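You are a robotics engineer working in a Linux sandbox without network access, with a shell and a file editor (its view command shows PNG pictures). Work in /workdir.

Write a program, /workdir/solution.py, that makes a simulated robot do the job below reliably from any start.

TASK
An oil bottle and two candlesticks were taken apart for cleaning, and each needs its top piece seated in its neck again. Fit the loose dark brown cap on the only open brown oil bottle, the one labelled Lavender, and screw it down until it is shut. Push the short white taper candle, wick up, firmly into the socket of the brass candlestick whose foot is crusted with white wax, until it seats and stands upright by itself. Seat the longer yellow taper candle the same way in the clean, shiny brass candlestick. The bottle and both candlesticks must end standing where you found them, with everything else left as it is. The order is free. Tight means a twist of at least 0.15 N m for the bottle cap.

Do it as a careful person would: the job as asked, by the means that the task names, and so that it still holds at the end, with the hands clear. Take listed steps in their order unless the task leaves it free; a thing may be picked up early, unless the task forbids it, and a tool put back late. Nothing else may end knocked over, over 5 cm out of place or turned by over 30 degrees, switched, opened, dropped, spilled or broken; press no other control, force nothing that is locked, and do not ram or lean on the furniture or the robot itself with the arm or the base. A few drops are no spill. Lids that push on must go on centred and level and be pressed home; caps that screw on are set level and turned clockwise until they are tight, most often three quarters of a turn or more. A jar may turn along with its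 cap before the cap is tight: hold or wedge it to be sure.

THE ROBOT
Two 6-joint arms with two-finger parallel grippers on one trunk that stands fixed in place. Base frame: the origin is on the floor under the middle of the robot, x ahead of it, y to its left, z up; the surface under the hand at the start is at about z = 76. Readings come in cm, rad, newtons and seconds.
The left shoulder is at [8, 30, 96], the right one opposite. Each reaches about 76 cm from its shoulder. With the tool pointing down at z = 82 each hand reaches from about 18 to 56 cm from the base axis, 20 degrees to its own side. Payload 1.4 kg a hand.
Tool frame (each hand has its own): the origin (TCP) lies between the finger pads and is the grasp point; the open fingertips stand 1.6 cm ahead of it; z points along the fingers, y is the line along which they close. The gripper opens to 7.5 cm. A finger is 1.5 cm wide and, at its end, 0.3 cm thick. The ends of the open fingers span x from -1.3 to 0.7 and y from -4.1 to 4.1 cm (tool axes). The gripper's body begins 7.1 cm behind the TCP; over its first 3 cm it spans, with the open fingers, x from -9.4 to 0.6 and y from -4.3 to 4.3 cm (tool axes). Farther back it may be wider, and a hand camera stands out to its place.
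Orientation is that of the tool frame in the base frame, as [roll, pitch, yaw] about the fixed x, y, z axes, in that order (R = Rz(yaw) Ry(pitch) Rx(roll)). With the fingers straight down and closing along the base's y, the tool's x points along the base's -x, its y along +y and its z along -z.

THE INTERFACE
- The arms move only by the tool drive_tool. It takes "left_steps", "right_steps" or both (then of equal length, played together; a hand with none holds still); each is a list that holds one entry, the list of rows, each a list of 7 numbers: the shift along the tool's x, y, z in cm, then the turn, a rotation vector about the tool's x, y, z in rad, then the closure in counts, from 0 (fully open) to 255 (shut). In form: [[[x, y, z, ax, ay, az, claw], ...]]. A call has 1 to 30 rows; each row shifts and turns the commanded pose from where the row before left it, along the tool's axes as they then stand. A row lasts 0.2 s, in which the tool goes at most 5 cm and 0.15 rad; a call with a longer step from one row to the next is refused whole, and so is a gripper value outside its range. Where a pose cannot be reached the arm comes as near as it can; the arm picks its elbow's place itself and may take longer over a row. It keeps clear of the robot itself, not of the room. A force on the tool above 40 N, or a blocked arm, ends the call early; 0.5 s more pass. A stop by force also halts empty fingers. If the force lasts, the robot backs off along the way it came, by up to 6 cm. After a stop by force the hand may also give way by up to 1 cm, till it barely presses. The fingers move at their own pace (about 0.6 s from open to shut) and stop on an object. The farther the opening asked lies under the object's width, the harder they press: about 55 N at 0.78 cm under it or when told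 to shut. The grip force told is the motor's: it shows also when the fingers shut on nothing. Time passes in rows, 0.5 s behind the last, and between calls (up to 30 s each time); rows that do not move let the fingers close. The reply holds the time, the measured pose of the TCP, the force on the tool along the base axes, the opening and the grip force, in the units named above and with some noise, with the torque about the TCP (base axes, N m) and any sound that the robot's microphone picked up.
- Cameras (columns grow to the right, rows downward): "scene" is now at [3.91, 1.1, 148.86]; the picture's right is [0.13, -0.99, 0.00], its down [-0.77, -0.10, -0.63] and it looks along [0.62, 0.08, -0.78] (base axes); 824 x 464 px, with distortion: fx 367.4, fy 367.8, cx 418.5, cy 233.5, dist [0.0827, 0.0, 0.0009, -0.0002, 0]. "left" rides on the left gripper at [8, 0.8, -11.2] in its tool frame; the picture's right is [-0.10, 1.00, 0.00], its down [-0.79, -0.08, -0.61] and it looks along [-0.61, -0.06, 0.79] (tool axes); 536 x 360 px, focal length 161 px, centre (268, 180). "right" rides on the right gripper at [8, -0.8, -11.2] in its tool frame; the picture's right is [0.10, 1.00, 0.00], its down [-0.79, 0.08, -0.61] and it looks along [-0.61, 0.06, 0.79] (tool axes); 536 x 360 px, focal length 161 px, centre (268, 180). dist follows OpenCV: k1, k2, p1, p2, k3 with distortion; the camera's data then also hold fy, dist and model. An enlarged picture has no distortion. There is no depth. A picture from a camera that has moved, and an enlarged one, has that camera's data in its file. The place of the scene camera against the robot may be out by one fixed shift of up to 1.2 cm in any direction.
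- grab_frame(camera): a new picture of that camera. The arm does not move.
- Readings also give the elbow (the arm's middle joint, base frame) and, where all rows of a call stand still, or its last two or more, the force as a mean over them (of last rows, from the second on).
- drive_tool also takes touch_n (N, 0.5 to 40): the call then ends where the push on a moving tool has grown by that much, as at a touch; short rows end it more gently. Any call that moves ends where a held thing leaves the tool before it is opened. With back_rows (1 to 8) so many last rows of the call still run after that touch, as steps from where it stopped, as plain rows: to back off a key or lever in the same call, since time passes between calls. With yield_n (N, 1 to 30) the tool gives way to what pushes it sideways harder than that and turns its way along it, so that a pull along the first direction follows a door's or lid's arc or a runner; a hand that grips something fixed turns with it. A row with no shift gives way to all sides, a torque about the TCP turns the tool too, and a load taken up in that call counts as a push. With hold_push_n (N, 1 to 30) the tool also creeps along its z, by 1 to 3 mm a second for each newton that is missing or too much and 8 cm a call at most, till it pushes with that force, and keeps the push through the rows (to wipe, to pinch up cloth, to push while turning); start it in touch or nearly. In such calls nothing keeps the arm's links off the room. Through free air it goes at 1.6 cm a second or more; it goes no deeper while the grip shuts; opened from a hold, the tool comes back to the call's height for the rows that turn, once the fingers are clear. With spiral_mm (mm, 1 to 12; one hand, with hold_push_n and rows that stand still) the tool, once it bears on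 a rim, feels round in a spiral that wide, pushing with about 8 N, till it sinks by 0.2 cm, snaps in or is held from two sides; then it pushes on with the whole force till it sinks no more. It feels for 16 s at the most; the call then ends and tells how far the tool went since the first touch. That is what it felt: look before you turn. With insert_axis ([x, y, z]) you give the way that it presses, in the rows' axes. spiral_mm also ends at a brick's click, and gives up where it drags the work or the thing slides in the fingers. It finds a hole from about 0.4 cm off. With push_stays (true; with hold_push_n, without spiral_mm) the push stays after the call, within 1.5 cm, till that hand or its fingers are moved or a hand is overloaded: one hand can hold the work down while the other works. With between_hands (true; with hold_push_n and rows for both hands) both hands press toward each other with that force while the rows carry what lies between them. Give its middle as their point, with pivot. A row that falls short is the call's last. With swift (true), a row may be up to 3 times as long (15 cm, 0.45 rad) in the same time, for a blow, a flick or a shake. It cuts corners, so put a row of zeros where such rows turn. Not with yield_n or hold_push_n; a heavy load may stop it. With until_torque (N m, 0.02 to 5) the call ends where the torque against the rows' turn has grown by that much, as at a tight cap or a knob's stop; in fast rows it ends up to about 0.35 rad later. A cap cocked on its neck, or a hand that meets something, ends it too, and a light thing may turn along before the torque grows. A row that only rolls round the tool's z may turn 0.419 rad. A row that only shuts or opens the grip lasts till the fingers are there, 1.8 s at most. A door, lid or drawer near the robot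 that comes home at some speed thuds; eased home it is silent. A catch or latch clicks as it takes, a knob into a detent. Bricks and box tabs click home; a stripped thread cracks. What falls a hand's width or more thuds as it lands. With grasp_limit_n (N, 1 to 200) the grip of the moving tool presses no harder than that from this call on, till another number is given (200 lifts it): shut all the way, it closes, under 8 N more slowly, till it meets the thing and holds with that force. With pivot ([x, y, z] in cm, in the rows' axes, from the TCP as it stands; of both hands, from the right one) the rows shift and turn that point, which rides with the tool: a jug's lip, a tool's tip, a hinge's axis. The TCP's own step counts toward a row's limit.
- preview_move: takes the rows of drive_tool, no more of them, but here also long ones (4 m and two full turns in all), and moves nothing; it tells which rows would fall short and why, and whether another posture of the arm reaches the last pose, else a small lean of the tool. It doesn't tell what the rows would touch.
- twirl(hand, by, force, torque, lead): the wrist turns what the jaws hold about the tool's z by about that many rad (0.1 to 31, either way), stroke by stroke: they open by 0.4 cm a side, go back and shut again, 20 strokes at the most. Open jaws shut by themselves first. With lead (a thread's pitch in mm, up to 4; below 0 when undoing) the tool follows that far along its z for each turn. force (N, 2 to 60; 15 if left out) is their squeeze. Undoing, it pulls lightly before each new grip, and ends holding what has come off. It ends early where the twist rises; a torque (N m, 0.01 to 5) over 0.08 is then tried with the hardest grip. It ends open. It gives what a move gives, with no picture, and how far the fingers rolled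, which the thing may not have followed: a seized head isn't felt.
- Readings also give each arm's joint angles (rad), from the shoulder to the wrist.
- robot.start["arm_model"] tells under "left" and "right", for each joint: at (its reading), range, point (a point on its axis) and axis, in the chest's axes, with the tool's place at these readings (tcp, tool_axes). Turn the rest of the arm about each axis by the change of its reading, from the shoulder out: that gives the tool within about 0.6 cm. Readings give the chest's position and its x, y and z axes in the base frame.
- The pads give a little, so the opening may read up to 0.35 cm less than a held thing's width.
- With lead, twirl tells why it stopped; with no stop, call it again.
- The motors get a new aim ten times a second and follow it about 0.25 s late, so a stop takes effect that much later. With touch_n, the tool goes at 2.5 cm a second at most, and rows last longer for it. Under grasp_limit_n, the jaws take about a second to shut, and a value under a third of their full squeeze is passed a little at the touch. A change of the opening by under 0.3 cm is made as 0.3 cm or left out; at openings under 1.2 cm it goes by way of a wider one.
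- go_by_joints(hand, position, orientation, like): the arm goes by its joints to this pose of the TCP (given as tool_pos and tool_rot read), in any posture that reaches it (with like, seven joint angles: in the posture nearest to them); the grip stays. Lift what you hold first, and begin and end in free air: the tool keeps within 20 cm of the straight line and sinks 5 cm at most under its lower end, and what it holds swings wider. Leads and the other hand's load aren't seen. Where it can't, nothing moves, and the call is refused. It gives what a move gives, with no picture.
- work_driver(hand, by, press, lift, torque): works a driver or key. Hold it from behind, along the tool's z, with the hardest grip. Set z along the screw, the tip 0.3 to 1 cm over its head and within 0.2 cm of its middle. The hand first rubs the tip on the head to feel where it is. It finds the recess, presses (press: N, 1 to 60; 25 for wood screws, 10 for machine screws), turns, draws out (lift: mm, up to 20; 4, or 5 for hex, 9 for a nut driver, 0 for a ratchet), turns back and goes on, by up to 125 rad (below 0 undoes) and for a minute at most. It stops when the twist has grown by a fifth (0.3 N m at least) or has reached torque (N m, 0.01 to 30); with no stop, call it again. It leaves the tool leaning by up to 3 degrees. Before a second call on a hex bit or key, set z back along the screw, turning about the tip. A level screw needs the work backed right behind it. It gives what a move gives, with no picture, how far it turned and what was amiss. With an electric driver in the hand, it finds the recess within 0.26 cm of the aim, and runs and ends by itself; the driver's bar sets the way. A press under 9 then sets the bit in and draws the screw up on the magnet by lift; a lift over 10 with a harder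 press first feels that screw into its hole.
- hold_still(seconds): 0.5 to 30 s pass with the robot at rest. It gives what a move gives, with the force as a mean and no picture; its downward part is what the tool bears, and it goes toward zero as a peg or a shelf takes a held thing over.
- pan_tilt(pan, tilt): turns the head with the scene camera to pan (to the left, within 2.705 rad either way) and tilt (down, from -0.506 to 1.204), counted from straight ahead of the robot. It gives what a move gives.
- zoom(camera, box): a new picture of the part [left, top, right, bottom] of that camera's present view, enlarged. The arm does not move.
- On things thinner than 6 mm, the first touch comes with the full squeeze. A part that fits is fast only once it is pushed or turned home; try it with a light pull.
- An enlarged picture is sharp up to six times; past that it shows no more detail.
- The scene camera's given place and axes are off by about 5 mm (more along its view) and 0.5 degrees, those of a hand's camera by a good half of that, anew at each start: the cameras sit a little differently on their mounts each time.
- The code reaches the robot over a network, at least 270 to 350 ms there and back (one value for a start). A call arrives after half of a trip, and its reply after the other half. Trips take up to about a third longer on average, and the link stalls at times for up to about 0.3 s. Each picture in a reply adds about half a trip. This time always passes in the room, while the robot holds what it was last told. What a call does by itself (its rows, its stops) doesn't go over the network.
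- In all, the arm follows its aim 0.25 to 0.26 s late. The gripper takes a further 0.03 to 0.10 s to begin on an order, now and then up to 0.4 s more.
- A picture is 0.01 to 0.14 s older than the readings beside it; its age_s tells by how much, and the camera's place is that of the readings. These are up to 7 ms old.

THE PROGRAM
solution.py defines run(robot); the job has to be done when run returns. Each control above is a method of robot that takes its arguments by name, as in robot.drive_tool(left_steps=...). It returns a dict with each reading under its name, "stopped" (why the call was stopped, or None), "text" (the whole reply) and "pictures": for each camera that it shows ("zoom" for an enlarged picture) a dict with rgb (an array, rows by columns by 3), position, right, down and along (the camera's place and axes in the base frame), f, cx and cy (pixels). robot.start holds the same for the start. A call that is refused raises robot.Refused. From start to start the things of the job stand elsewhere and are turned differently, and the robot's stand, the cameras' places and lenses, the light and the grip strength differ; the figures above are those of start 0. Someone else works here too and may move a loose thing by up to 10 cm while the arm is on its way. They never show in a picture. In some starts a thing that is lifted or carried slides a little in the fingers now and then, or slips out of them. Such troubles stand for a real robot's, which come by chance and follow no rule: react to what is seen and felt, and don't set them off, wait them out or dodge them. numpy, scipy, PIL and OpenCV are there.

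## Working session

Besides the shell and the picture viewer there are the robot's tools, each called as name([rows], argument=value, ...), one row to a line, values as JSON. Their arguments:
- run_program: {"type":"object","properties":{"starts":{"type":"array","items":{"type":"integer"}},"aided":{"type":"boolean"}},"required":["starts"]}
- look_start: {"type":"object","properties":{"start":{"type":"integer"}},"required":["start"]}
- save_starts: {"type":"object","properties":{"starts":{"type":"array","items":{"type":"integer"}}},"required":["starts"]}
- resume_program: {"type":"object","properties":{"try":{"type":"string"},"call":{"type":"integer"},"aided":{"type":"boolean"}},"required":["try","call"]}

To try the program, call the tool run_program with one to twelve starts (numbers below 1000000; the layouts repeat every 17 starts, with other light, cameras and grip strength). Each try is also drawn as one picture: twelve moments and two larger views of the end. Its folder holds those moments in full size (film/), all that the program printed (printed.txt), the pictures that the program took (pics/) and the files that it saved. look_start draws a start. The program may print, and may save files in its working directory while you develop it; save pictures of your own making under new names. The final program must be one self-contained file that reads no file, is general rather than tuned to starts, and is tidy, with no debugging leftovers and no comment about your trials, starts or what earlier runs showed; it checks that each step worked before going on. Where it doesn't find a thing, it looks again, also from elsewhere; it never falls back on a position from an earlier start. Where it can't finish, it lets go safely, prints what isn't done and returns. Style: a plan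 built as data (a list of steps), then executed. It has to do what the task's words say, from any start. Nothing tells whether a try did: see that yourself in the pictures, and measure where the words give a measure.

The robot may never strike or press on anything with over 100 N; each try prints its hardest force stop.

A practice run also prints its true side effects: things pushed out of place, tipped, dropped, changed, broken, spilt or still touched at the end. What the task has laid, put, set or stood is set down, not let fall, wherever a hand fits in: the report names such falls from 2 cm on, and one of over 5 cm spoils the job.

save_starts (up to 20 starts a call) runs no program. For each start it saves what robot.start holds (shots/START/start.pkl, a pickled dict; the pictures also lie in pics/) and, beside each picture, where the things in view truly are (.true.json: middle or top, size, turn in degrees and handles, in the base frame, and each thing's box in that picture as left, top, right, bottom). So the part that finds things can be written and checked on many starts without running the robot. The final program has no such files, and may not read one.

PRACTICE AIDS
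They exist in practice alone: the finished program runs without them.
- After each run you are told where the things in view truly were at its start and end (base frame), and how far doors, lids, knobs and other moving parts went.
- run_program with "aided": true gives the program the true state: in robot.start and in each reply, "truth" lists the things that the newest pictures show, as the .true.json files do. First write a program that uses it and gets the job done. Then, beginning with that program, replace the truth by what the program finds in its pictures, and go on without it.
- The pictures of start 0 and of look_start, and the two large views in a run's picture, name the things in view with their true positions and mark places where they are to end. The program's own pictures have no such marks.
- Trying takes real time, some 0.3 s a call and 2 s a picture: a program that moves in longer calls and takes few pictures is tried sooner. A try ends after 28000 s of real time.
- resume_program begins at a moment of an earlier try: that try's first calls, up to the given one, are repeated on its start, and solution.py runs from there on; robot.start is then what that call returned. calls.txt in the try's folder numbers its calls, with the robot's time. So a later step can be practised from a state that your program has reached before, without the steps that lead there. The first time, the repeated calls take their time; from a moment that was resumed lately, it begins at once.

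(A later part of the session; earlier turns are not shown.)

View /workdir/view/all0.png

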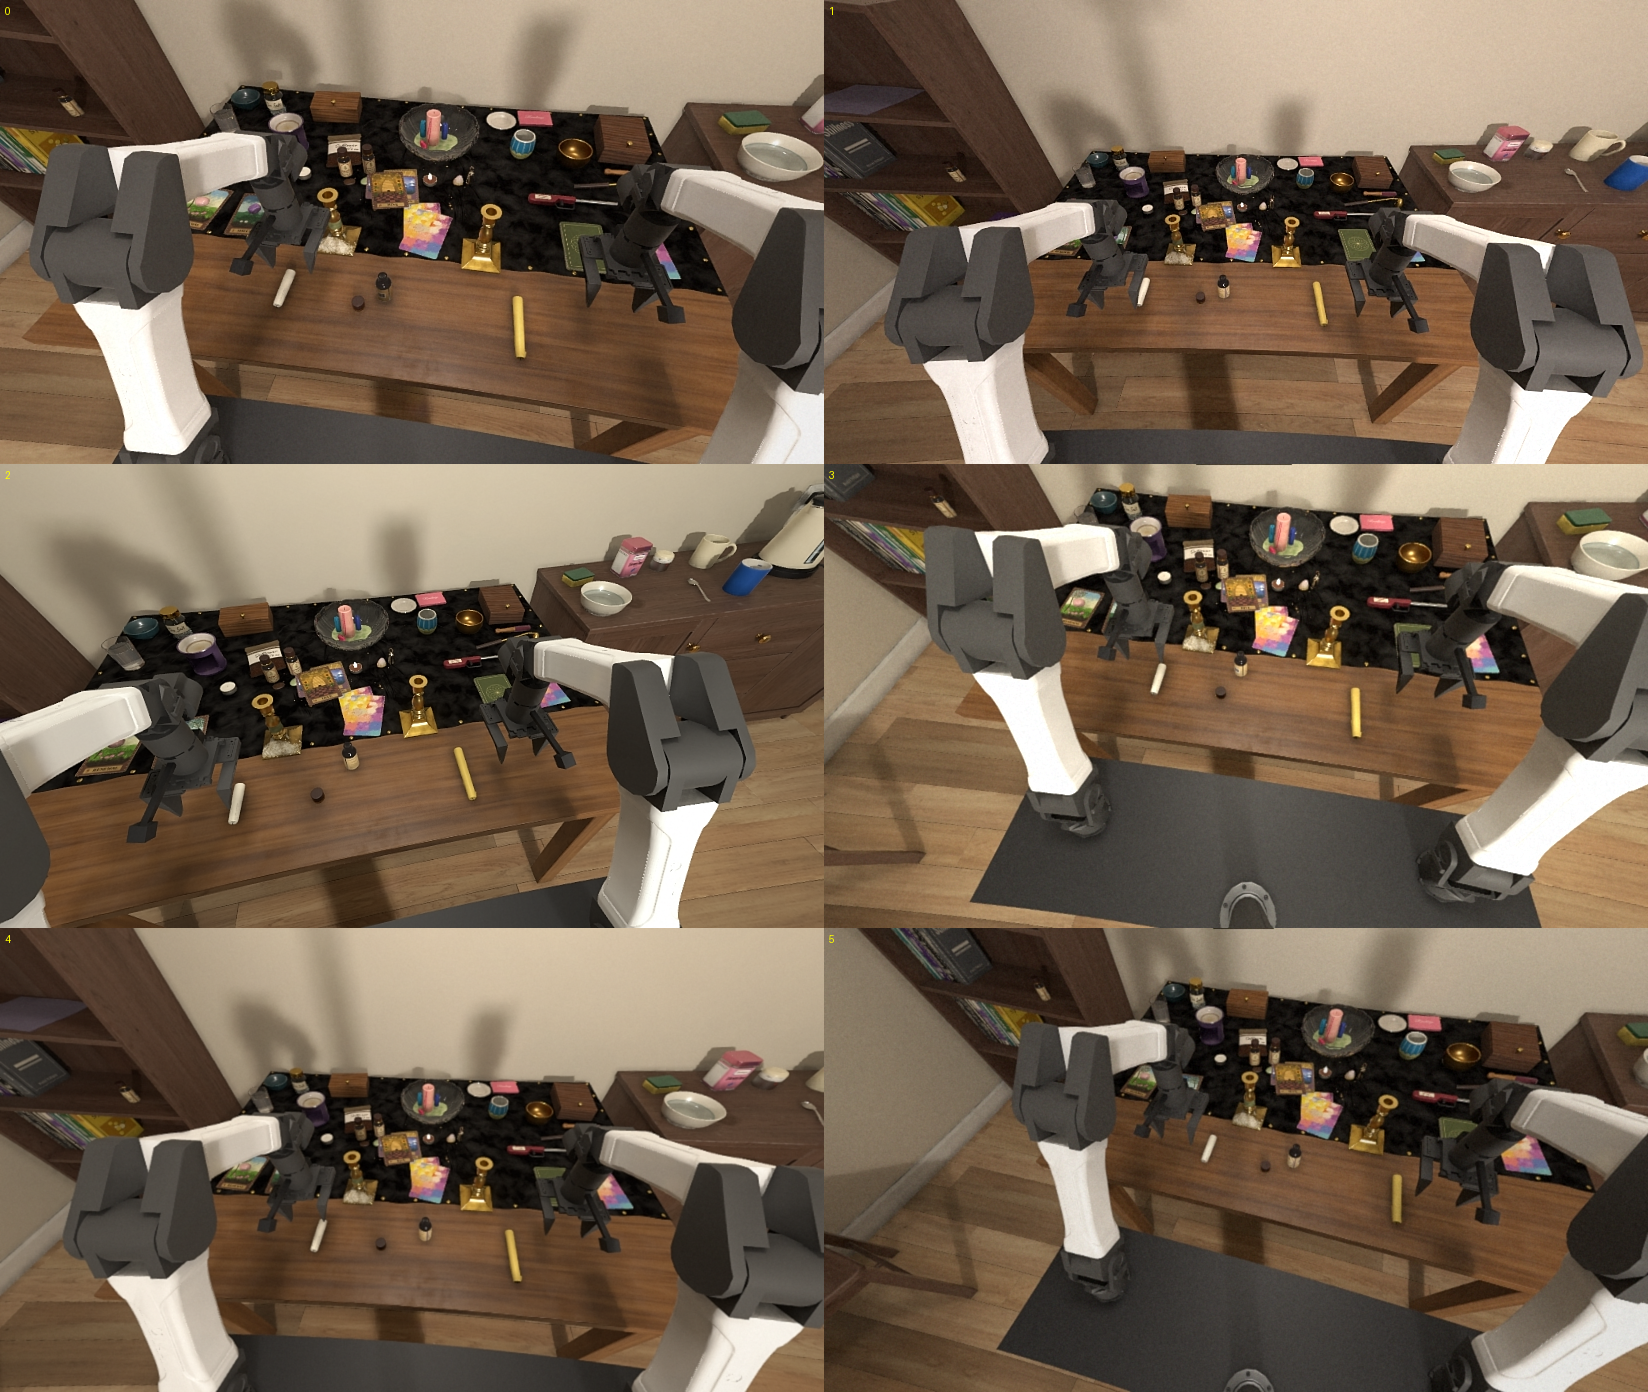

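View /workdir/view/all1.png

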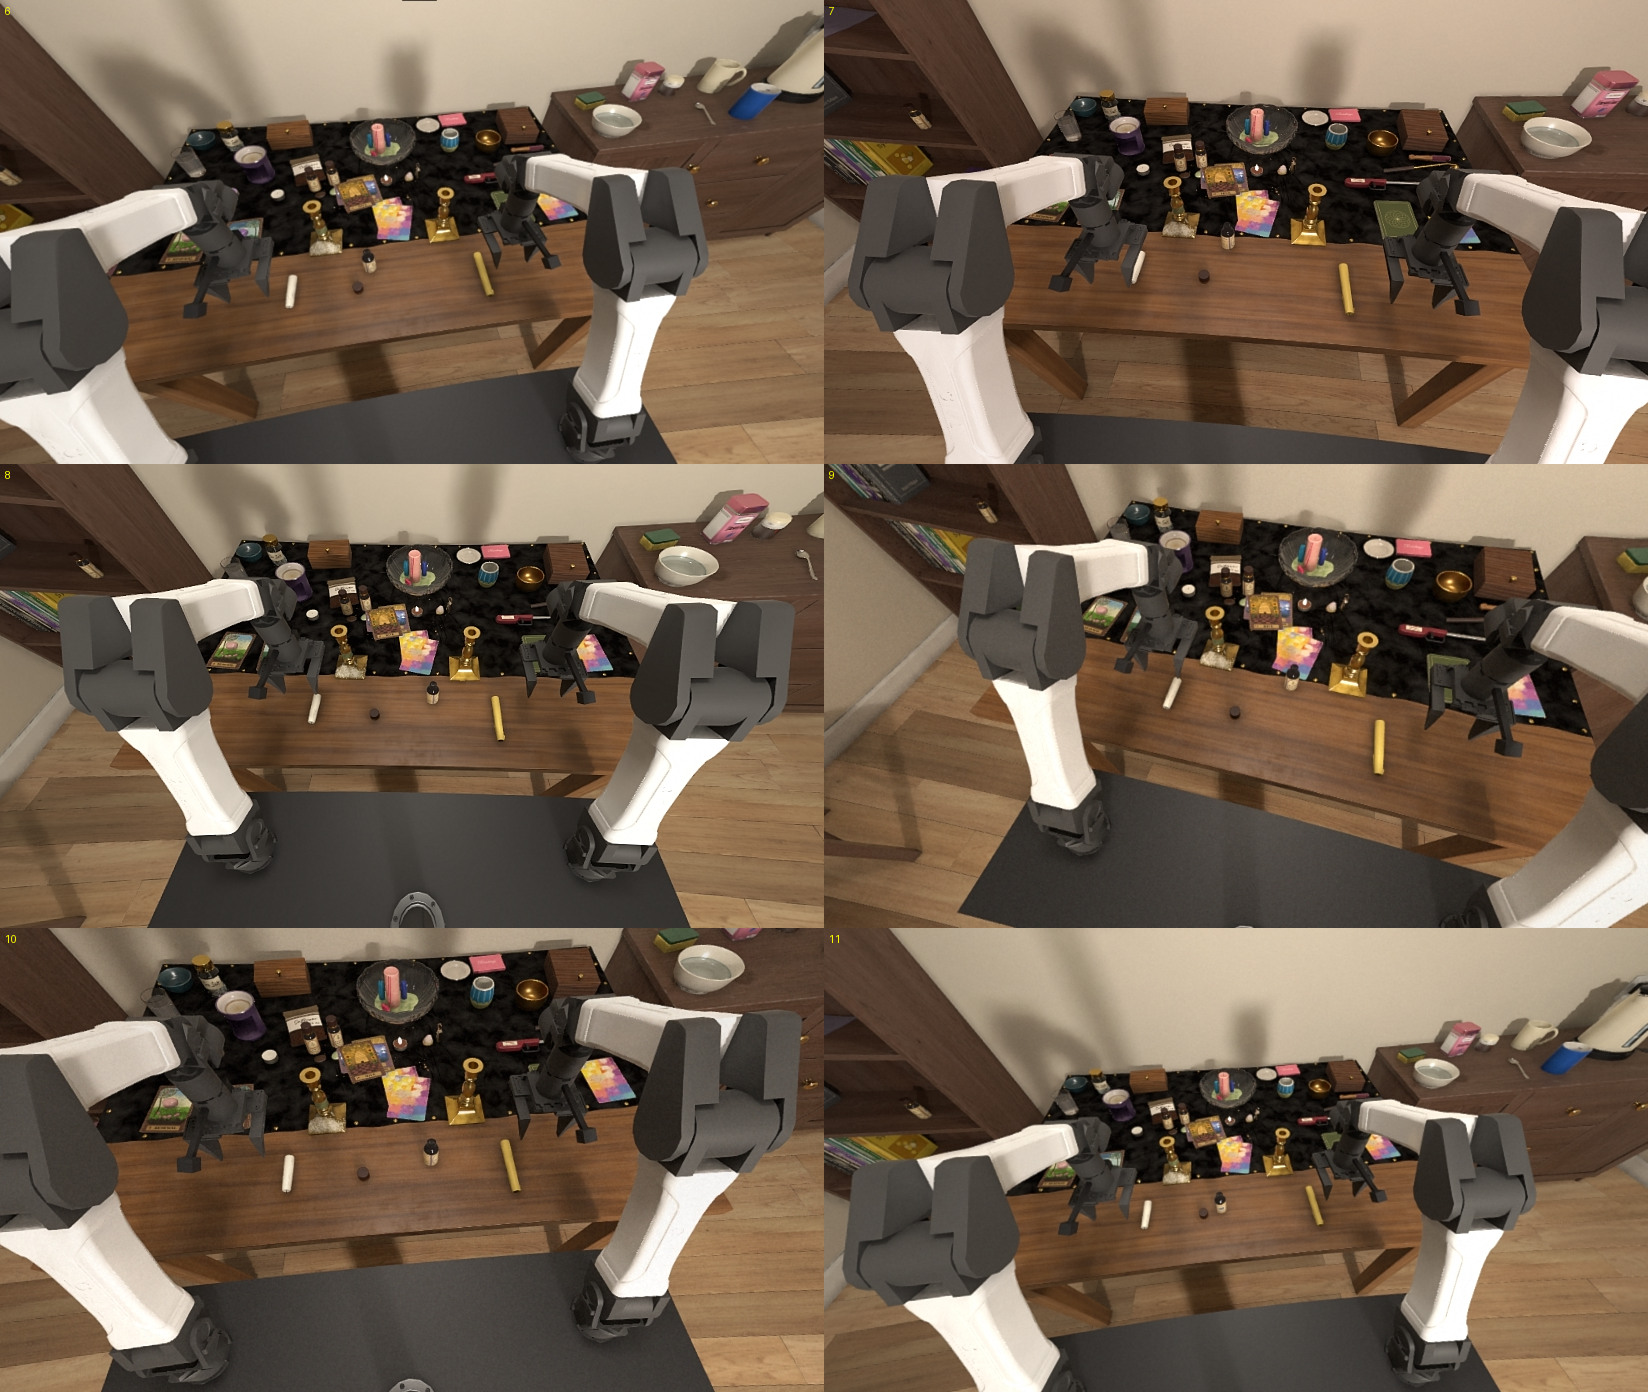

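View /workdir/view/all2.png

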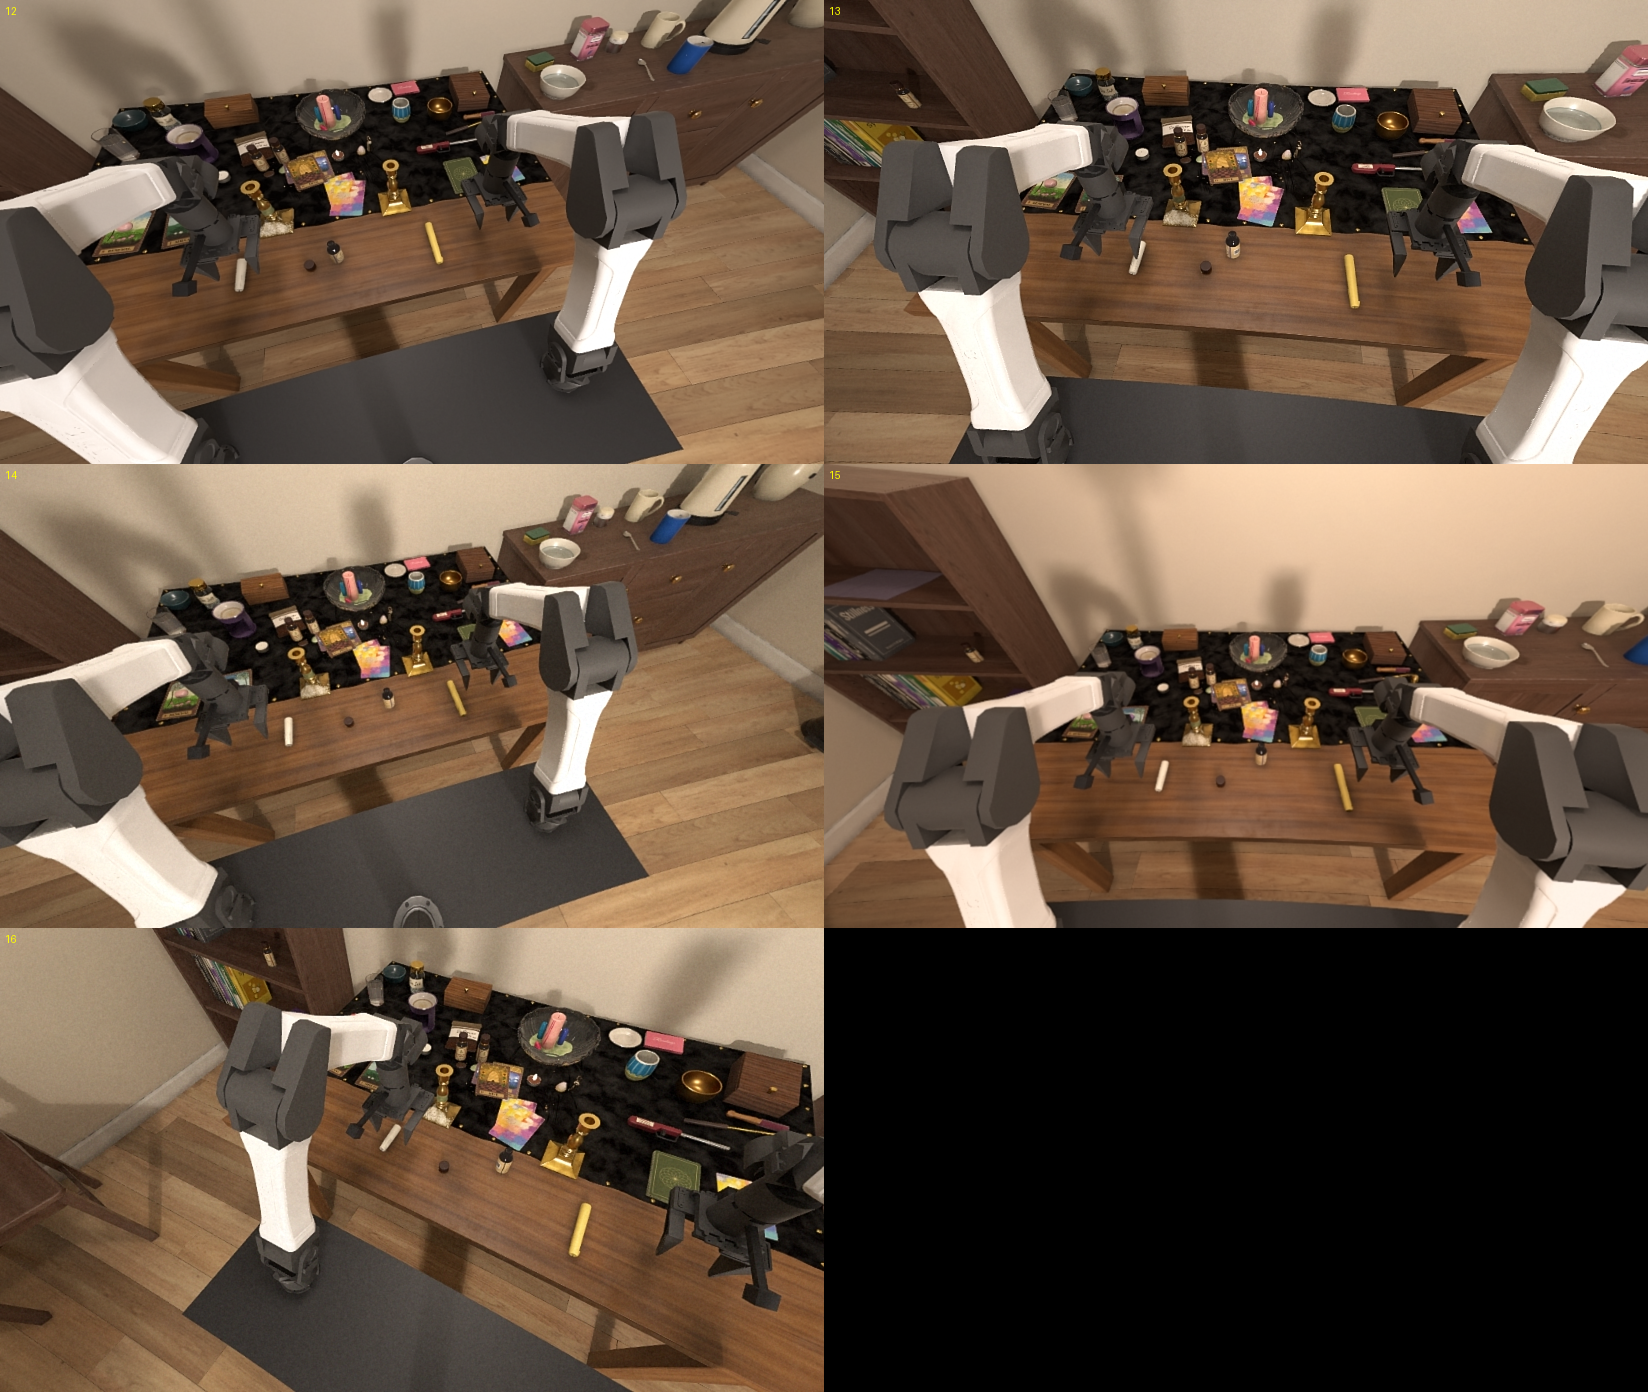

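```bash
cd /workdir
cat > solution.py <<'EOF'
import numpy as np
def run(robot):
    print([m for m in dir(robot) if not m.startswith('_')])
    T={t['name']:t for t in robot.start['truth']} if isinstance(robot.start['truth'],list) else robot.start['truth']
    print(type(robot.start['truth']), str(robot.start['truth'])[:1500])
    def z(cam,c,w=137,h=77):
        r=robot.zoom(camera=cam,box=[c[0]-w/2,c[1]-h/2,c[0]+w/2,c[1]+h/2])
        p=r['pictures']['zoom']
        print(cam,c,{k:(v if k!='rgb' else v.shape) for k,v in p.items()}, r.get('time_s'), r['text'][:300])
    z('scene',(285,288)); z('scene',(519,327)); z('scene',(372,292)); z('scene',(335,222)); z('scene',(484,238))
    z('left',(304,128),100,80); z('left',(165,155),100,80); z('right',(372,122),140,110); z('left',(268,200),200,140)
EOF
```

```text
(no output)
```

run_program(starts=[0], aided=true)

```text
start 0: the program ran to its end; ended at 5 s after 9 calls; force stops 0; side effects: none; picture: runs/002_start0/film.png
truly, at the start (base frame, cm): lavender oil bottle middle [42.3, 12.9, 80.0], turned 140.0 degrees; white taper candle middle [40.7, 35.0, 77.0], turned -90.0 degrees; waxy candlestick socket top [56.0, 27.0, 89.6], turned -89.0 degrees; yellow taper candle middle [38.5, -16.0, 77.0], turned -90.0 degrees; brass candlestick socket top [56.0, -8.0, 89.6], turned -97.0 degrees; bottle cap middle [39.0, 18.0, 77.1], turned -90.0 degrees; waxy candlestick middle [56.0, 27.0, 83.9], turned -90.0 degrees; trust card middle [62.0, -32.6, 76.9], its own corners [[54.8, -27.9, 76.8], [55.0, -37.5, 76.8], [69.2, -37.3, 76.9], [69.0, -27.6, 76.9]], 100% lying open; moss card middle [62.0, -32.5, 76.8], its own corners [[54.8, -27.8, 76.8], [55.0, -37.5, 76.8], [69.2, -37.2, 76.8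], [69.0, -27.5, 76.8]], 100% lying open; frost card middle [62.0, -32.5, 76.3], its own corners [[54.8, -27.7, 76.2], [55.0, -37.4, 76.2], [69.2, -37.2, 76.2], [69.0, -27.5, 76.2]], 100% lying open; brass candlestick middle [56.0, -8.0, 83.9], turned -90.0 degrees; marbled listen card middle [62.5, -46.5, 76.1], its own corners [[54.9, -42.4, 76.0], [55.9, -52.1, 76.0], [70.1, -50.6, 76.0], [69.1, -40.9, 76.0]], 100% lying open; shelter card middle [61.4, 51.1, 76.2], its own corners [[54.0, 55.5, 76.1], [54.6, 45.8, 76.1], [68.8, 46.7, 76.1], [68.2, 56.4, 76.1]], 100% lying open; purple stone middle [62.5, 51.0, 77.0], turned 145.0 degrees; marbled begin card middle [61.4, 5.9, 76.1], its own corners [[55.5, 12.1, 76.0], [53.4, 2.6, 76.0], [67.3, -0.4, 76.0], [69.3, 9.1, 76.1]], 100% lying open; marbled breathe card middle [64.4, 7.3, 76.0], its own corners [[56.7, 11.1, 76.0], [58.1, 1.5, 76.0], [72.1, 3.5, 76.0], [70.7, 13.1, 76.0]], 100% lying open
truly, at the end (base frame, cm): lavender oil bottle middle [42.3, 12.9, 80.0], turned 140.0 degrees; white taper candle middle [40.7, 35.0, 77.0], turned -90.0 degrees; waxy candlestick socket top [56.0, 27.0, 89.6], turned -89.0 degrees; yellow taper candle middle [38.5, -16.0, 77.0], turned -90.0 degrees; brass candlestick socket top [56.0, -8.0, 89.6], turned -97.0 degrees; bottle cap middle [39.0, 18.0, 77.1], turned -90.0 degrees; waxy candlestick middle [56.0, 27.0, 83.9], turned -90.0 degrees; trust card middle [62.0, -32.6, 76.9], its own corners [[54.8, -27.9, 76.8], [55.0, -37.5, 76.8], [69.2, -37.3, 76.9], [69.0, -27.6, 76.9]], 100% lying open; moss card middle [62.0, -32.5, 76.8], its own corners [[54.8, -27.8, 76.8], [55.0, -37.5, 76.8], [69.2, -37.2, 76.8], [69.0, -27.5, 76.8]], 100% lying open; frost card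 middle [62.0, -32.5, 76.3], its own corners [[54.8, -27.7, 76.2], [55.0, -37.4, 76.2], [69.2, -37.2, 76.2], [69.0, -27.5, 76.2]], 100% lying open; brass candlestick middle [56.0, -8.0, 83.9], turned -90.0 degrees; marbled listen card middle [62.5, -46.5, 76.1], its own corners [[54.9, -42.4, 76.0], [55.9, -52.1, 76.0], [70.1, -50.6, 76.0], [69.1, -40.9, 76.0]], 100% lying open; rain card middle [61.5, 50.9, 76.1], its own corners [[54.1, 55.3, 76.1], [54.7, 45.6, 76.1], [68.9, 46.6, 76.1], [68.2, 56.3, 76.1]], 100% lying open; roots card middle [61.4, 51.0, 76.0], its own corners [[53.9, 55.3, 76.0], [54.7, 45.6, 76.0], [68.9, 46.7, 76.0], [68.1, 56.4, 76.0]], 100% lying open; shelter card middle [61.4, 51.1, 76.2], its own corners [[54.0, 55.5, 76.1], [54.6, 45.8, 76.1], [68.8, 46.7, 76.1], [68.2, 56.4, 76.1]], 100% lying open; purple stone middle [62.5, 51.0, 77.0], turned 145.0 degrees
.1291, -0.9916,  0.    ]), 'down': array([-0.7714, -0.1005, -0.6284]), 'along': array([ 0.6231,  0.0811, -0.7779]), 'f': 2209.2, 'cx': -182.1, 'cy': -323.9, 'age_s': 0.02, 'rgb': (460, 824, 3)} None 6.01 times; it has an f, cx and cy of its own
scene (372, 292) {'position': array([  3.91,   1.1 , 148.86]), 'right': array([ 0.1291, -0.9916,  0.    ]), 'down': array([-0.7714, -0.1005, -0.6284]), 'along': array([ 0.6231,  0.0811, -0.7779]), 'f': 2209.2, 'cx': 688.5, 'cy': -119.1, 'age_s': 0.03, 'rgb': (460, 824, 3)} None 6.01 times; it has an f, cx and cy of its own
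scene (335, 222) {'position': array([  3.91,   1.1 , 148.86]), 'right': array([ 0.1291, -0.9916,  0.    ]), 'down': array([-0.7714, -0.1005, -0.6284]), 'along': array([ 0.6231,  0.0811, -0.7779]), 'f': 2200.1, 'cx': 905.5, 'cy': 298.6, 'age_s': 0.016, 'rgb': (460, 824, 3)} None 5.99 times; it has an f, cx and cy of its own
scene (484, 238) {'position': array([  3.91,   1.1 , 148.86]), 'right': array([ 0.1291, -0.9916,  0.    ]), 'down': array([-0.7714, -0.1005, -0.6284]), 'along': array([ 0.6231,  0.0811, -0.7779]), 'f': 2197.9, 'cx': 24.3, 'cy': 203.1, 'age_s': 0.019, 'rgb': (460, 824, 3)} None 5.98 times; it has an f, cx and cy of its own
left (304, 128) {'position': array([31.77, 30.9 , 99.59]), 'right': array([ 0.0964,  0.9953, -0.0071]), 'down': array([ 0.7863, -0.0718,  0.6136]), 'along': array([ 0.6102, -0.0648, -0.7897]), 'f': 724.9, 'cx': 106.0, 'cy': 414.0, 'age_s': 0.015, 'rgb': (360, 536, 3)} None 4.50 times; it has an f, cx and cy of its own
left (165, 155) {'position': array([31.77, 30.9 , 99.59]), 'right': array([ 0.0964,  0.9953, -0.0071]), 'down': array([ 0.7863, -0.0718,  0.6136]), 'along': array([ 0.6102, -0.0648, -0.7897]), 'f': 724.9, 'cx': 731.5, 'cy': 292.5, 'age_s': 0.042, 'rgb': (360, 536, 3)} None 4.50 times; it has an f, cx and cy of its own
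right (372, 122) {'position': array([ 31.76, -30.92,  99.6 ]), 'right': array([-0.1002,  0.9949,  0.0047]), 'down': array([0.7855, 0.0762, 0.6141]), 'along': array([ 0.6107,  0.0653, -0.7892]), 'f': 527.2, 'cx': -72.4, 'cy': 369.8, 'age_s': 0.046, 'rgb': (360, 536, 3)} None 3.27 times; it has an f, cx and cy of its own
left (268, 200) {'position': array([31.77, 30.9 , 99.59]), 'right': array([ 0.0964,  0.9953, -0.0071]), 'down': array([ 0.7863, -0.0718,  0.6136]), 'along': array([ 0.6102, -0.0648, -0.7897]), 'f': 414.2, 'cx': 268.0, 'cy': 128.6, 'age_s': 0.014, 'rgb': (360, 536, 3)} None 2.57 times; it has an f, cx and cy of its own
```

```bash
cd /workdir; ls runs/002_start0 runs/002_start0/pics; head -c 700 runs/002_start0/printed.txt; cat runs/002_start0/calls.txt
cat > montage.py <<'EOF'
import sys
from PIL import Image, ImageDraw
def montage(files,out,cols=3,w=540):
    ims=[Image.open(f).convert('RGB') for f in files]
    ims=[i.resize((w,int(i.height*w/i.width)),Image.LANCZOS) for i in ims]
    h=max(i.height for i in ims); rows=(len(ims)+cols-1)//cols
    M=Image.new('RGB',(w*cols,h*rows))
    for k,i in enumerate(ims):
        ImageDraw.Draw(i).text((4,4),'/'.join(files[k].split('/')[-3:]).replace('pics/','')[-45:],fill=(0,255,255))
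        M.paste(i,((k%cols)*w,(k//cols)*h))
    M.save(out)
if __name__=='__main__':
    montage(sys.argv[4:],sys.argv[1],int(sys.argv[2]),int(sys.argv[3]))
EOF
python3 montage.py view/m.png 3 600 runs/002_start0/pics/*zoom*.png
```

```text
runs/002_start0:
calls.txt
film
film.png
pics
printed.txt
solution.py

runs/002_start0/pics:
000_left.json
000_left.png
000_right.json
000_right.png
000_scene.json
000_scene.png
001_zoom.json
001_zoom.png
002_zoom.json
002_zoom.png
003_zoom.json
003_zoom.png
004_zoom.json
004_zoom.png
005_zoom.json
005_zoom.png
006_zoom.json
006_zoom.png
007_zoom.json
007_zoom.png
008_zoom.json
008_zoom.png
009_zoom.json
009_zoom.png
['Refused', 'start']
<class 'list'> [{'name': 'lavender oil bottle', 'centre': [42.3, 12.9, 80.0], 'size': [3.4, 3.4, 8.0], 'yaw': 140.0, 'tilt': 0, 'foot_top_z': [76.0, 84.0]}, {'name': 'white taper candle', 'centre': [40.7, 35.0, 77.0], 'size': [2.1, 2.0, 8.5], 'yaw': -90.0, 'tilt': 91, 'foot_top_z': [75.9, 78.0]}, {'name': 'waxy candlestick socket', 'top': [56.0, 27.0, 89.6], 'size': [2.3, 2.3], 'yaw': -89.0}, {'name': 'yellow taper candle', 'centre': [38.5, -16.0, 77.0], 'size': [2.1, 2.0, 13.0], 'yaw': -90.0, 'tilt': 91, 'foot_top_z': [75.9, 78.0]}, {'name': 'brass candlestick socket', 'top': [56.0, -8.0, 89.6], 'size': [2.3, 2.3], 'yaw': -97.0}, {'name': 'bottle cap', 'centre': [39.0, 1 0.2 s zoom
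2 0.9 s zoom
3 1.5 s zoom
4 2.1 s zoom
5 2.7 s zoom
6 3.3 s zoom
7 3.9 s zoom
8 4.5 s zoom
9 5.0 s zoom
```

View /workdir/view/m.png

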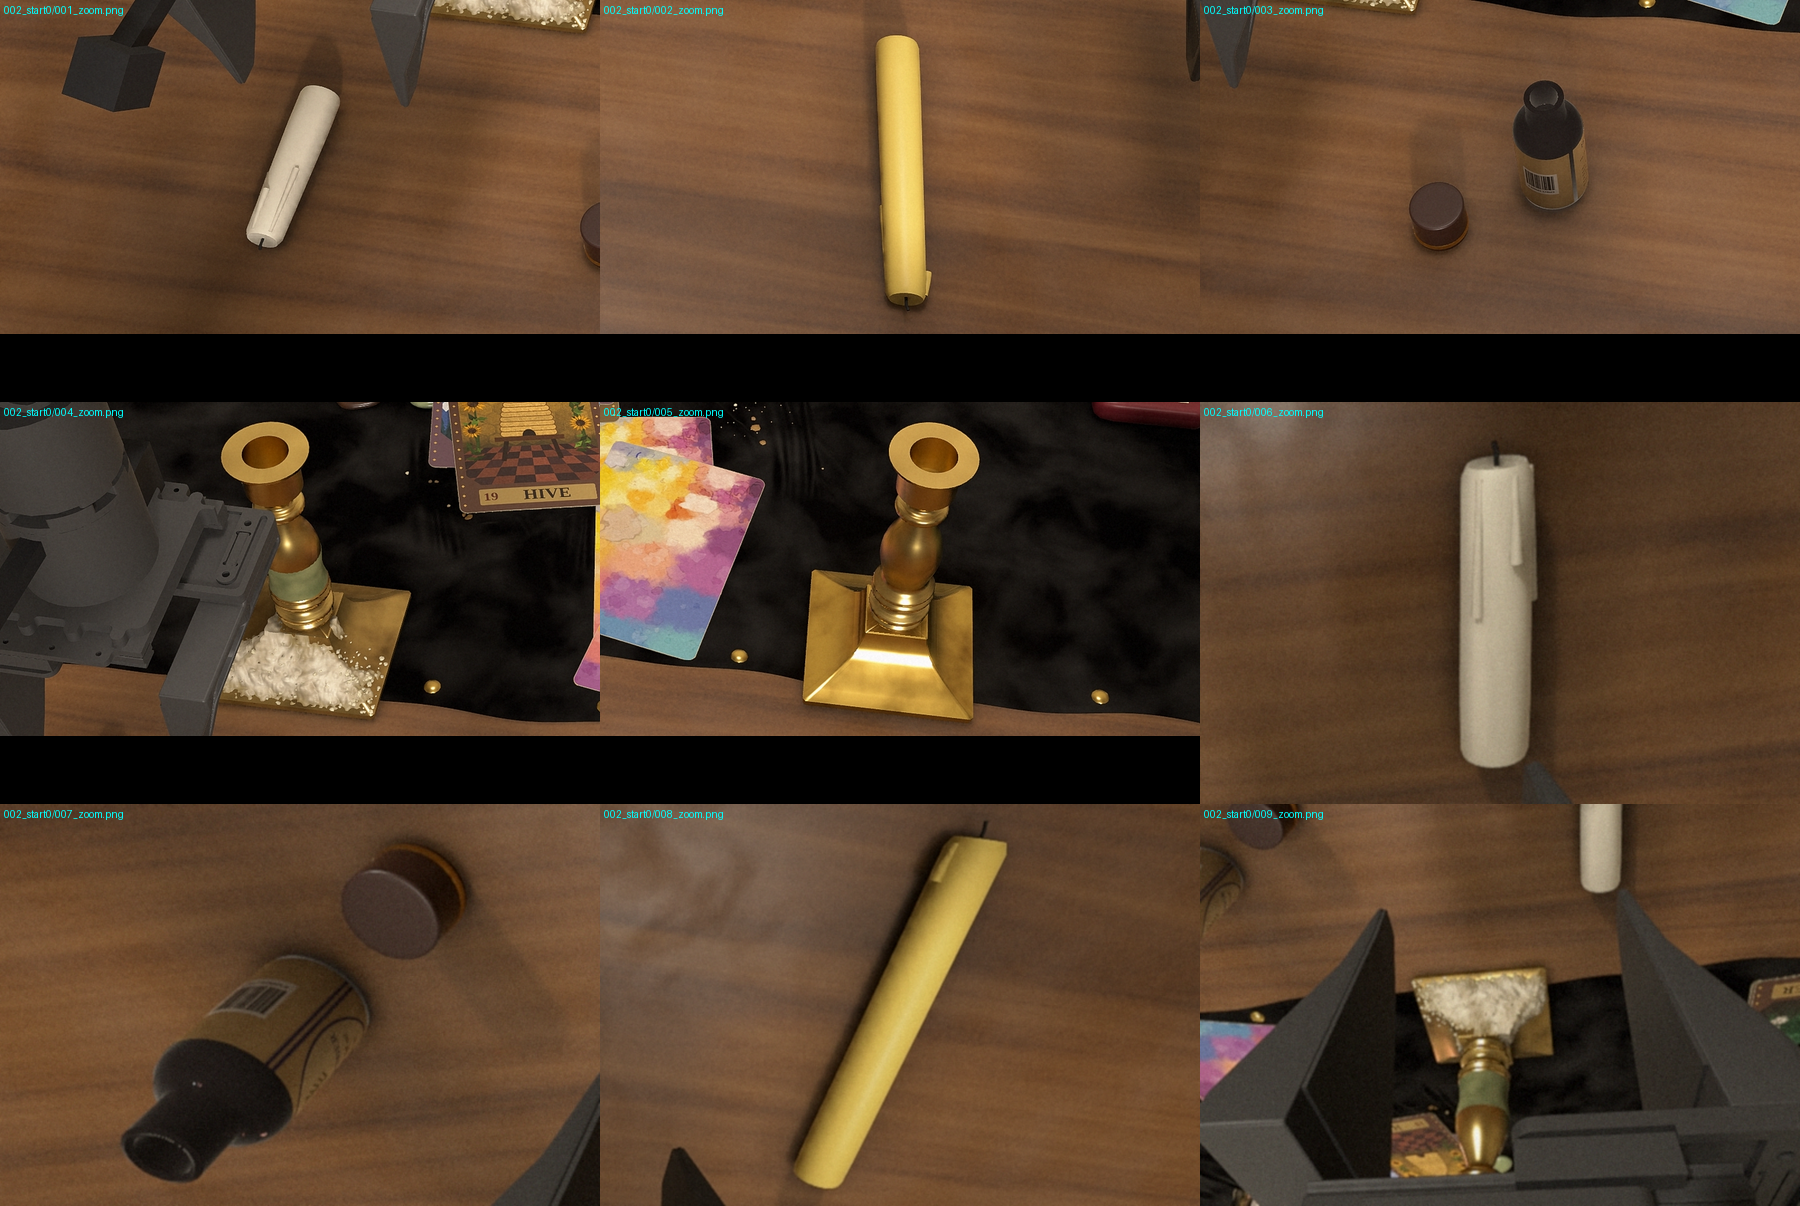

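```bash
cd /workdir; cat > kin.py <<'EOF'
import numpy as np
from scipy.spatial.transform import Rotation as Rot
def unit(v):
    v=np.asarray(v,float); return v/np.linalg.norm(v)
def rotvec(v): return Rot.from_rotvec(v).as_matrix()
def fk(m,q,chest=np.array([0,0,96.])):
    R=np.eye(3);p=np.zeros(3)
    for i in range(7):
        a=np.array(m['axis'][i]);
        if not a.any(): continue
        Ri=rotvec(unit(a)*(q[i]-m['at'][i])); pt=np.array(m['point'][i])
        p=p+R@(pt-Ri@pt); R=R@Ri
    return chest+p+R@np.array(m['tcp']), R@np.array(m['tool_axes']).T
L1,L2,L3,WZ,WX=26.40,25.23,7.39,16.64,4.37
def ik(side,p,R):
    s=1 if side=='left' else -1
    W=p-WZ*R[:,2]-WX*R[:,0]-np.array([6,30*s,96.])
    yaw=np.arctan2(W[1],W[0]); e=np.array([np.cos(yaw),np.sin(yaw),0]); n=np.array([-e[1],e[0],0]); z=R[:,2]
    b=np.arcsin(np.clip(z@n,-1,1))
    d=unit(z-(z@n)*n); a5=np.cross(d,n)
    x0=-a5; y0=np.cross(z,x0)
    roll=np.arctan2(R[:,0]@y0,R[:,0]@x0)
    P=W-L3*d; r=P@e-2; h=P[2]; D=np.hypot(r,h)
    c=(D*D-L1*L1-L2*L2)/(2*L1*L2)
    if abs(c)>1: return None,D
    el=np.arccos(c); up=np.arctan2(h,r)+np.arctan2(L2*np.sin(el),L1+L2*np.cos(el))
    q2=np.pi/2-up; q3=el+0.240; pit=np.arctan2(-d[2],d@e)
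    q4=pit+np.pi/2-q2-q3
    return np.array([-s*yaw,q2,0,q3,q4,np.pi/2+s*b,-s*roll]),D
LO=np.array([-2.58,-1.535,-1,0.28,-1.535,0.035,-2.059]);HI=np.array([3.02,2.059,1,3.054,1.535,3.106,2.059])
def margin(q): return -1 if q is None else min((q-LO).min(),(HI-q).min())
def toolR(heading,pitch,cam_under=True):
    z=np.array([np.cos(heading)*np.cos(pitch),np.sin(heading)*np.cos(pitch),-np.sin(pitch)])
    y=np.array([-np.sin(heading),np.cos(heading),0])*(1 if cam_under else -1)
    return np.c_[np.cross(y,z),y,z]
EOF
python3 -c "
from kin import *
import pickle
np.set_printoptions(precision=3,suppress=True,linewidth=150)
d=pickle.load(open('shots/0/start.pkl','rb'))
rng=np.random.default_rng(0)
for side in ['left','right']:
    m=d['arm_model'][side]
    for k in range(3):
        q=np.array(m['at'])+rng.uniform(-.6,.6,7)*(k>0); q[2]=0
        p,R=fk(m,q); print(side,q,ik(side,p,R))
r=np.radians
for side,tgt in [('left',(56,17)),('left',(66,22)),('left',(61,27)),('right',(56,-18)),('right',(66,-13)),('right',(61,-8))]:
    print(side,tgt,'camera on top; rows pitch, cols heading',list(range(-120,121,15)))
    for pit in (0,10,20,30,45):
        print('  ',pit,' '.join('%5.2f'%margin(ik(side,np.array([*tgt,97.]),toolR(r(h),r(pit),False))[0]) for h in range(-120,121,15)))
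"

```

```text
left [-0.005  0.467  0.     1.629  1.044  1.564 -0.005] (array([-0.005,  0.466,  0.   ,  1.63 ,  1.044,  1.564, -0.005]), np.float64(39.66050736325876))
left [ 0.271  0.52   0.     2.008  0.447  1.993 -0.565] (array([ 0.27 ,  0.518,  0.   ,  2.009,  0.447,  1.993, -0.565]), np.float64(32.73384643109192))
left [ 0.271  0.078  0.     1.678  0.803  1.471 -0.571] (array([ 0.27 ,  0.077,  0.   ,  1.68 ,  0.803,  1.471, -0.572]), np.float64(38.83073161448958))
right [-0.002  0.468  0.     1.628  1.042  1.566 -0.004] (array([-0.002,  0.467,  0.   ,  1.63 ,  1.042,  1.565, -0.004]), np.float64(39.6680658860138))
right [0.221 0.649 0.    1.495 0.605 1.831 0.026] (array([0.221, 0.648, 0.   , 1.497, 0.604, 1.831, 0.026]), np.float64(41.774665206507315))
right [-0.23   0.451  0.     2.149  0.872  1.651 -0.218] (array([-0.23 ,  0.45 ,  0.   ,  2.15 ,  0.872,  1.651, -0.218]), np.float64(29.838200104843693))
left (56, 17) camera on top; rows pitch, cols heading [-120, -105, -90, -75, -60, -45, -30, -15, 0, 15, 30, 45, 60, 75, 90, 105, 120]
   0 -1.00 -1.00 -1.00 -1.08 -1.08 -1.08 -1.08 -1.08 -1.08 -1.08 -1.08 -1.08 -1.00 -1.00 -1.00 -1.00 -1.00
   10 -1.00 -1.00 -1.00 -0.33 -0.76 -0.92 -1.01 -1.08 -1.01 -0.92 -0.77 -0.37 -0.13 -1.00 -1.00 -1.00 -1.00
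   20 -1.00 -1.00 -0.02 -0.01 -0.50 -0.77 -0.94 -1.08 -0.95 -0.78 -0.52 -0.05  0.06 -1.00 -1.00 -1.00 -1.00
   30 -1.00 -1.00  0.02  0.11 -0.33 -0.64 -0.88 -1.08 -0.89 -0.66 -0.35  0.08  0.08 -1.00 -1.00 -1.00 -1.00
   45 -1.00 -1.00 -0.05  0.17 -0.20 -0.53 -0.81 -1.08 -0.83 -0.54 -0.22  0.14  0.01 -1.00 -1.00 -1.00 -1.00
left (66, 22) camera on top; rows pitch, cols heading [-120, -105, -90, -75, -60, -45, -30, -15, 0, 15, 30, 45, 60, 75, 90, 105, 120]
   0 -1.00 -1.00 -1.00 -1.08 -1.08 -1.08 -1.08 -1.08 -1.08 -1.08 -1.08 -1.08 -1.08 -1.00 -1.00 -1.00 -1.00
   10 -1.00 -1.00 -1.00 -0.07 -0.68 -0.88 -0.98 -1.05 -1.05 -0.98 -0.88 -0.68 -0.06 -1.00 -1.00 -1.00 -1.00
   20 -1.00 -1.00 -1.00 -1.00 -0.39 -0.70 -0.88 -1.02 -1.02 -0.88 -0.69 -0.39 -1.00 -1.00 -1.00 -1.00 -1.00
   30 -1.00 -1.00 -1.00 -1.00 -0.22 -0.55 -0.80 -0.99 -0.99 -0.79 -0.55 -0.21 -1.00 -1.00 -1.00 -1.00 -1.00
   45 -1.00 -1.00 -1.00 -1.00 -0.09 -0.42 -0.70 -0.96 -0.96 -0.70 -0.41 -0.08 -1.00 -1.00 -1.00 -1.00 -1.00
left (61, 27) camera on top; rows pitch, cols heading [-120, -105, -90, -75, -60, -45, -30, -15, 0, 15, 30, 45, 60, 75, 90, 105, 120]
   0 -1.00 -1.00 -1.00 -1.08 -1.08 -1.08 -1.08 -1.08 -1.08 -1.08 -1.08 -1.08 -1.08 -1.00 -1.00 -1.00 -1.00
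   10 -1.00 -1.00 -1.00  0.14 -0.53 -0.82 -0.95 -1.03 -1.07 -1.00 -0.90 -0.73 -0.25 -1.00 -1.00 -1.00 -1.00
   20 -1.00 -1.00 -1.00  0.12 -0.20 -0.60 -0.82 -0.98 -1.06 -0.92 -0.74 -0.46  0.06 -1.00 -1.00 -1.00 -1.00
   30 -1.00 -1.00 -1.00 -1.00 -0.04 -0.44 -0.72 -0.93 -1.04 -0.85 -0.61 -0.29  0.16 -1.00 -1.00 -1.00 -1.00
   45 -1.00 -1.00 -1.00 -1.00  0.05 -0.30 -0.61 -0.88 -1.03 -0.77 -0.49 -0.16  0.21 -1.00 -1.00 -1.00 -1.00
right (56, -18) camera on top; rows pitch, cols heading [-120, -105, -90, -75, -60, -45, -30, -15, 0, 15, 30, 45, 60, 75, 90, 105, 120]
   0 -1.00 -1.00 -1.00 -1.00 -1.00 -1.08 -1.08 -1.08 -1.08 -1.08 -1.08 -1.08 -1.08 -1.08 -1.00 -1.00 -1.00
   10 -1.00 -1.00 -1.00 -1.00  0.05 -0.42 -0.79 -0.93 -1.02 -1.08 -1.00 -0.91 -0.74 -0.27 -1.00 -1.00 -1.00
   20 -1.00 -1.00 -1.00 -1.00  0.17 -0.09 -0.54 -0.79 -0.96 -1.07 -0.93 -0.75 -0.47  0.04 -0.13 -1.00 -1.00
   30 -1.00 -1.00 -1.00 -1.00  0.16  0.05 -0.38 -0.68 -0.90 -1.06 -0.86 -0.62 -0.30  0.15 -0.05 -1.00 -1.00
   45 -1.00 -1.00 -1.00 -1.00  0.08  0.12 -0.24 -0.56 -0.85 -1.06 -0.79 -0.50 -0.17  0.19 -0.10 -1.00 -1.00
right (66, -13) camera on top; rows pitch, cols heading [-120, -105, -90, -75, -60, -45, -30, -15, 0, 15, 30, 45, 60, 75, 90, 105, 120]
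   0 -1.00 -1.00 -1.00 -1.00 -1.00 -1.08 -1.08 -1.08 -1.08 -1.08 -1.08 -1.08 -1.08 -1.08 -1.08 -1.00 -1.00
   10 -1.00 -1.00 -1.00 -1.00 -1.00 -0.46 -0.80 -0.93 -1.01 -1.08 -1.02 -0.94 -0.82 -0.52 -1.00 -1.00 -1.00
   20 -1.00 -1.00 -1.00 -1.00 -1.00 -0.13 -0.56 -0.79 -0.95 -1.08 -0.96 -0.81 -0.59 -0.19 -1.00 -1.00 -1.00
   30 -1.00 -1.00 -1.00 -1.00 -1.00 -1.00 -0.39 -0.67 -0.89 -1.07 -0.91 -0.70 -0.42 -1.00 -1.00 -1.00 -1.00
   45 -1.00 -1.00 -1.00 -1.00 -1.00 -1.00 -0.25 -0.55 -0.82 -1.07 -0.85 -0.59 -0.28 -1.00 -1.00 -1.00 -1.00
right (61, -8) camera on top; rows pitch, cols heading [-120, -105, -90, -75, -60, -45, -30, -15, 0, 15, 30, 45, 60, 75, 90, 105, 120]
   0 -1.00 -1.00 -1.00 -1.00 -1.00 -1.08 -1.08 -1.08 -1.08 -1.08 -1.08 -1.08 -1.08 -1.08 -1.08 -1.00 -1.00
   10 -1.00 -1.00 -1.00 -1.00 -1.00 -0.09 -0.69 -0.88 -0.98 -1.05 -1.05 -0.97 -0.87 -0.66  0.02 -1.00 -1.00
   20 -1.00 -1.00 -1.00 -1.00 -1.00  0.09 -0.40 -0.70 -0.89 -1.03 -1.01 -0.87 -0.68 -0.36 -1.00 -1.00 -1.00
   30 -1.00 -1.00 -1.00 -1.00 -1.00 -1.00 -0.22 -0.56 -0.80 -1.00 -0.98 -0.78 -0.53 -0.18 -1.00 -1.00 -1.00
   45 -1.00 -1.00 -1.00 -1.00 -1.00 -1.00 -0.10 -0.43 -0.71 -0.97 -0.95 -0.69 -0.40 -0.06 -1.00 -1.00 -1.00
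```

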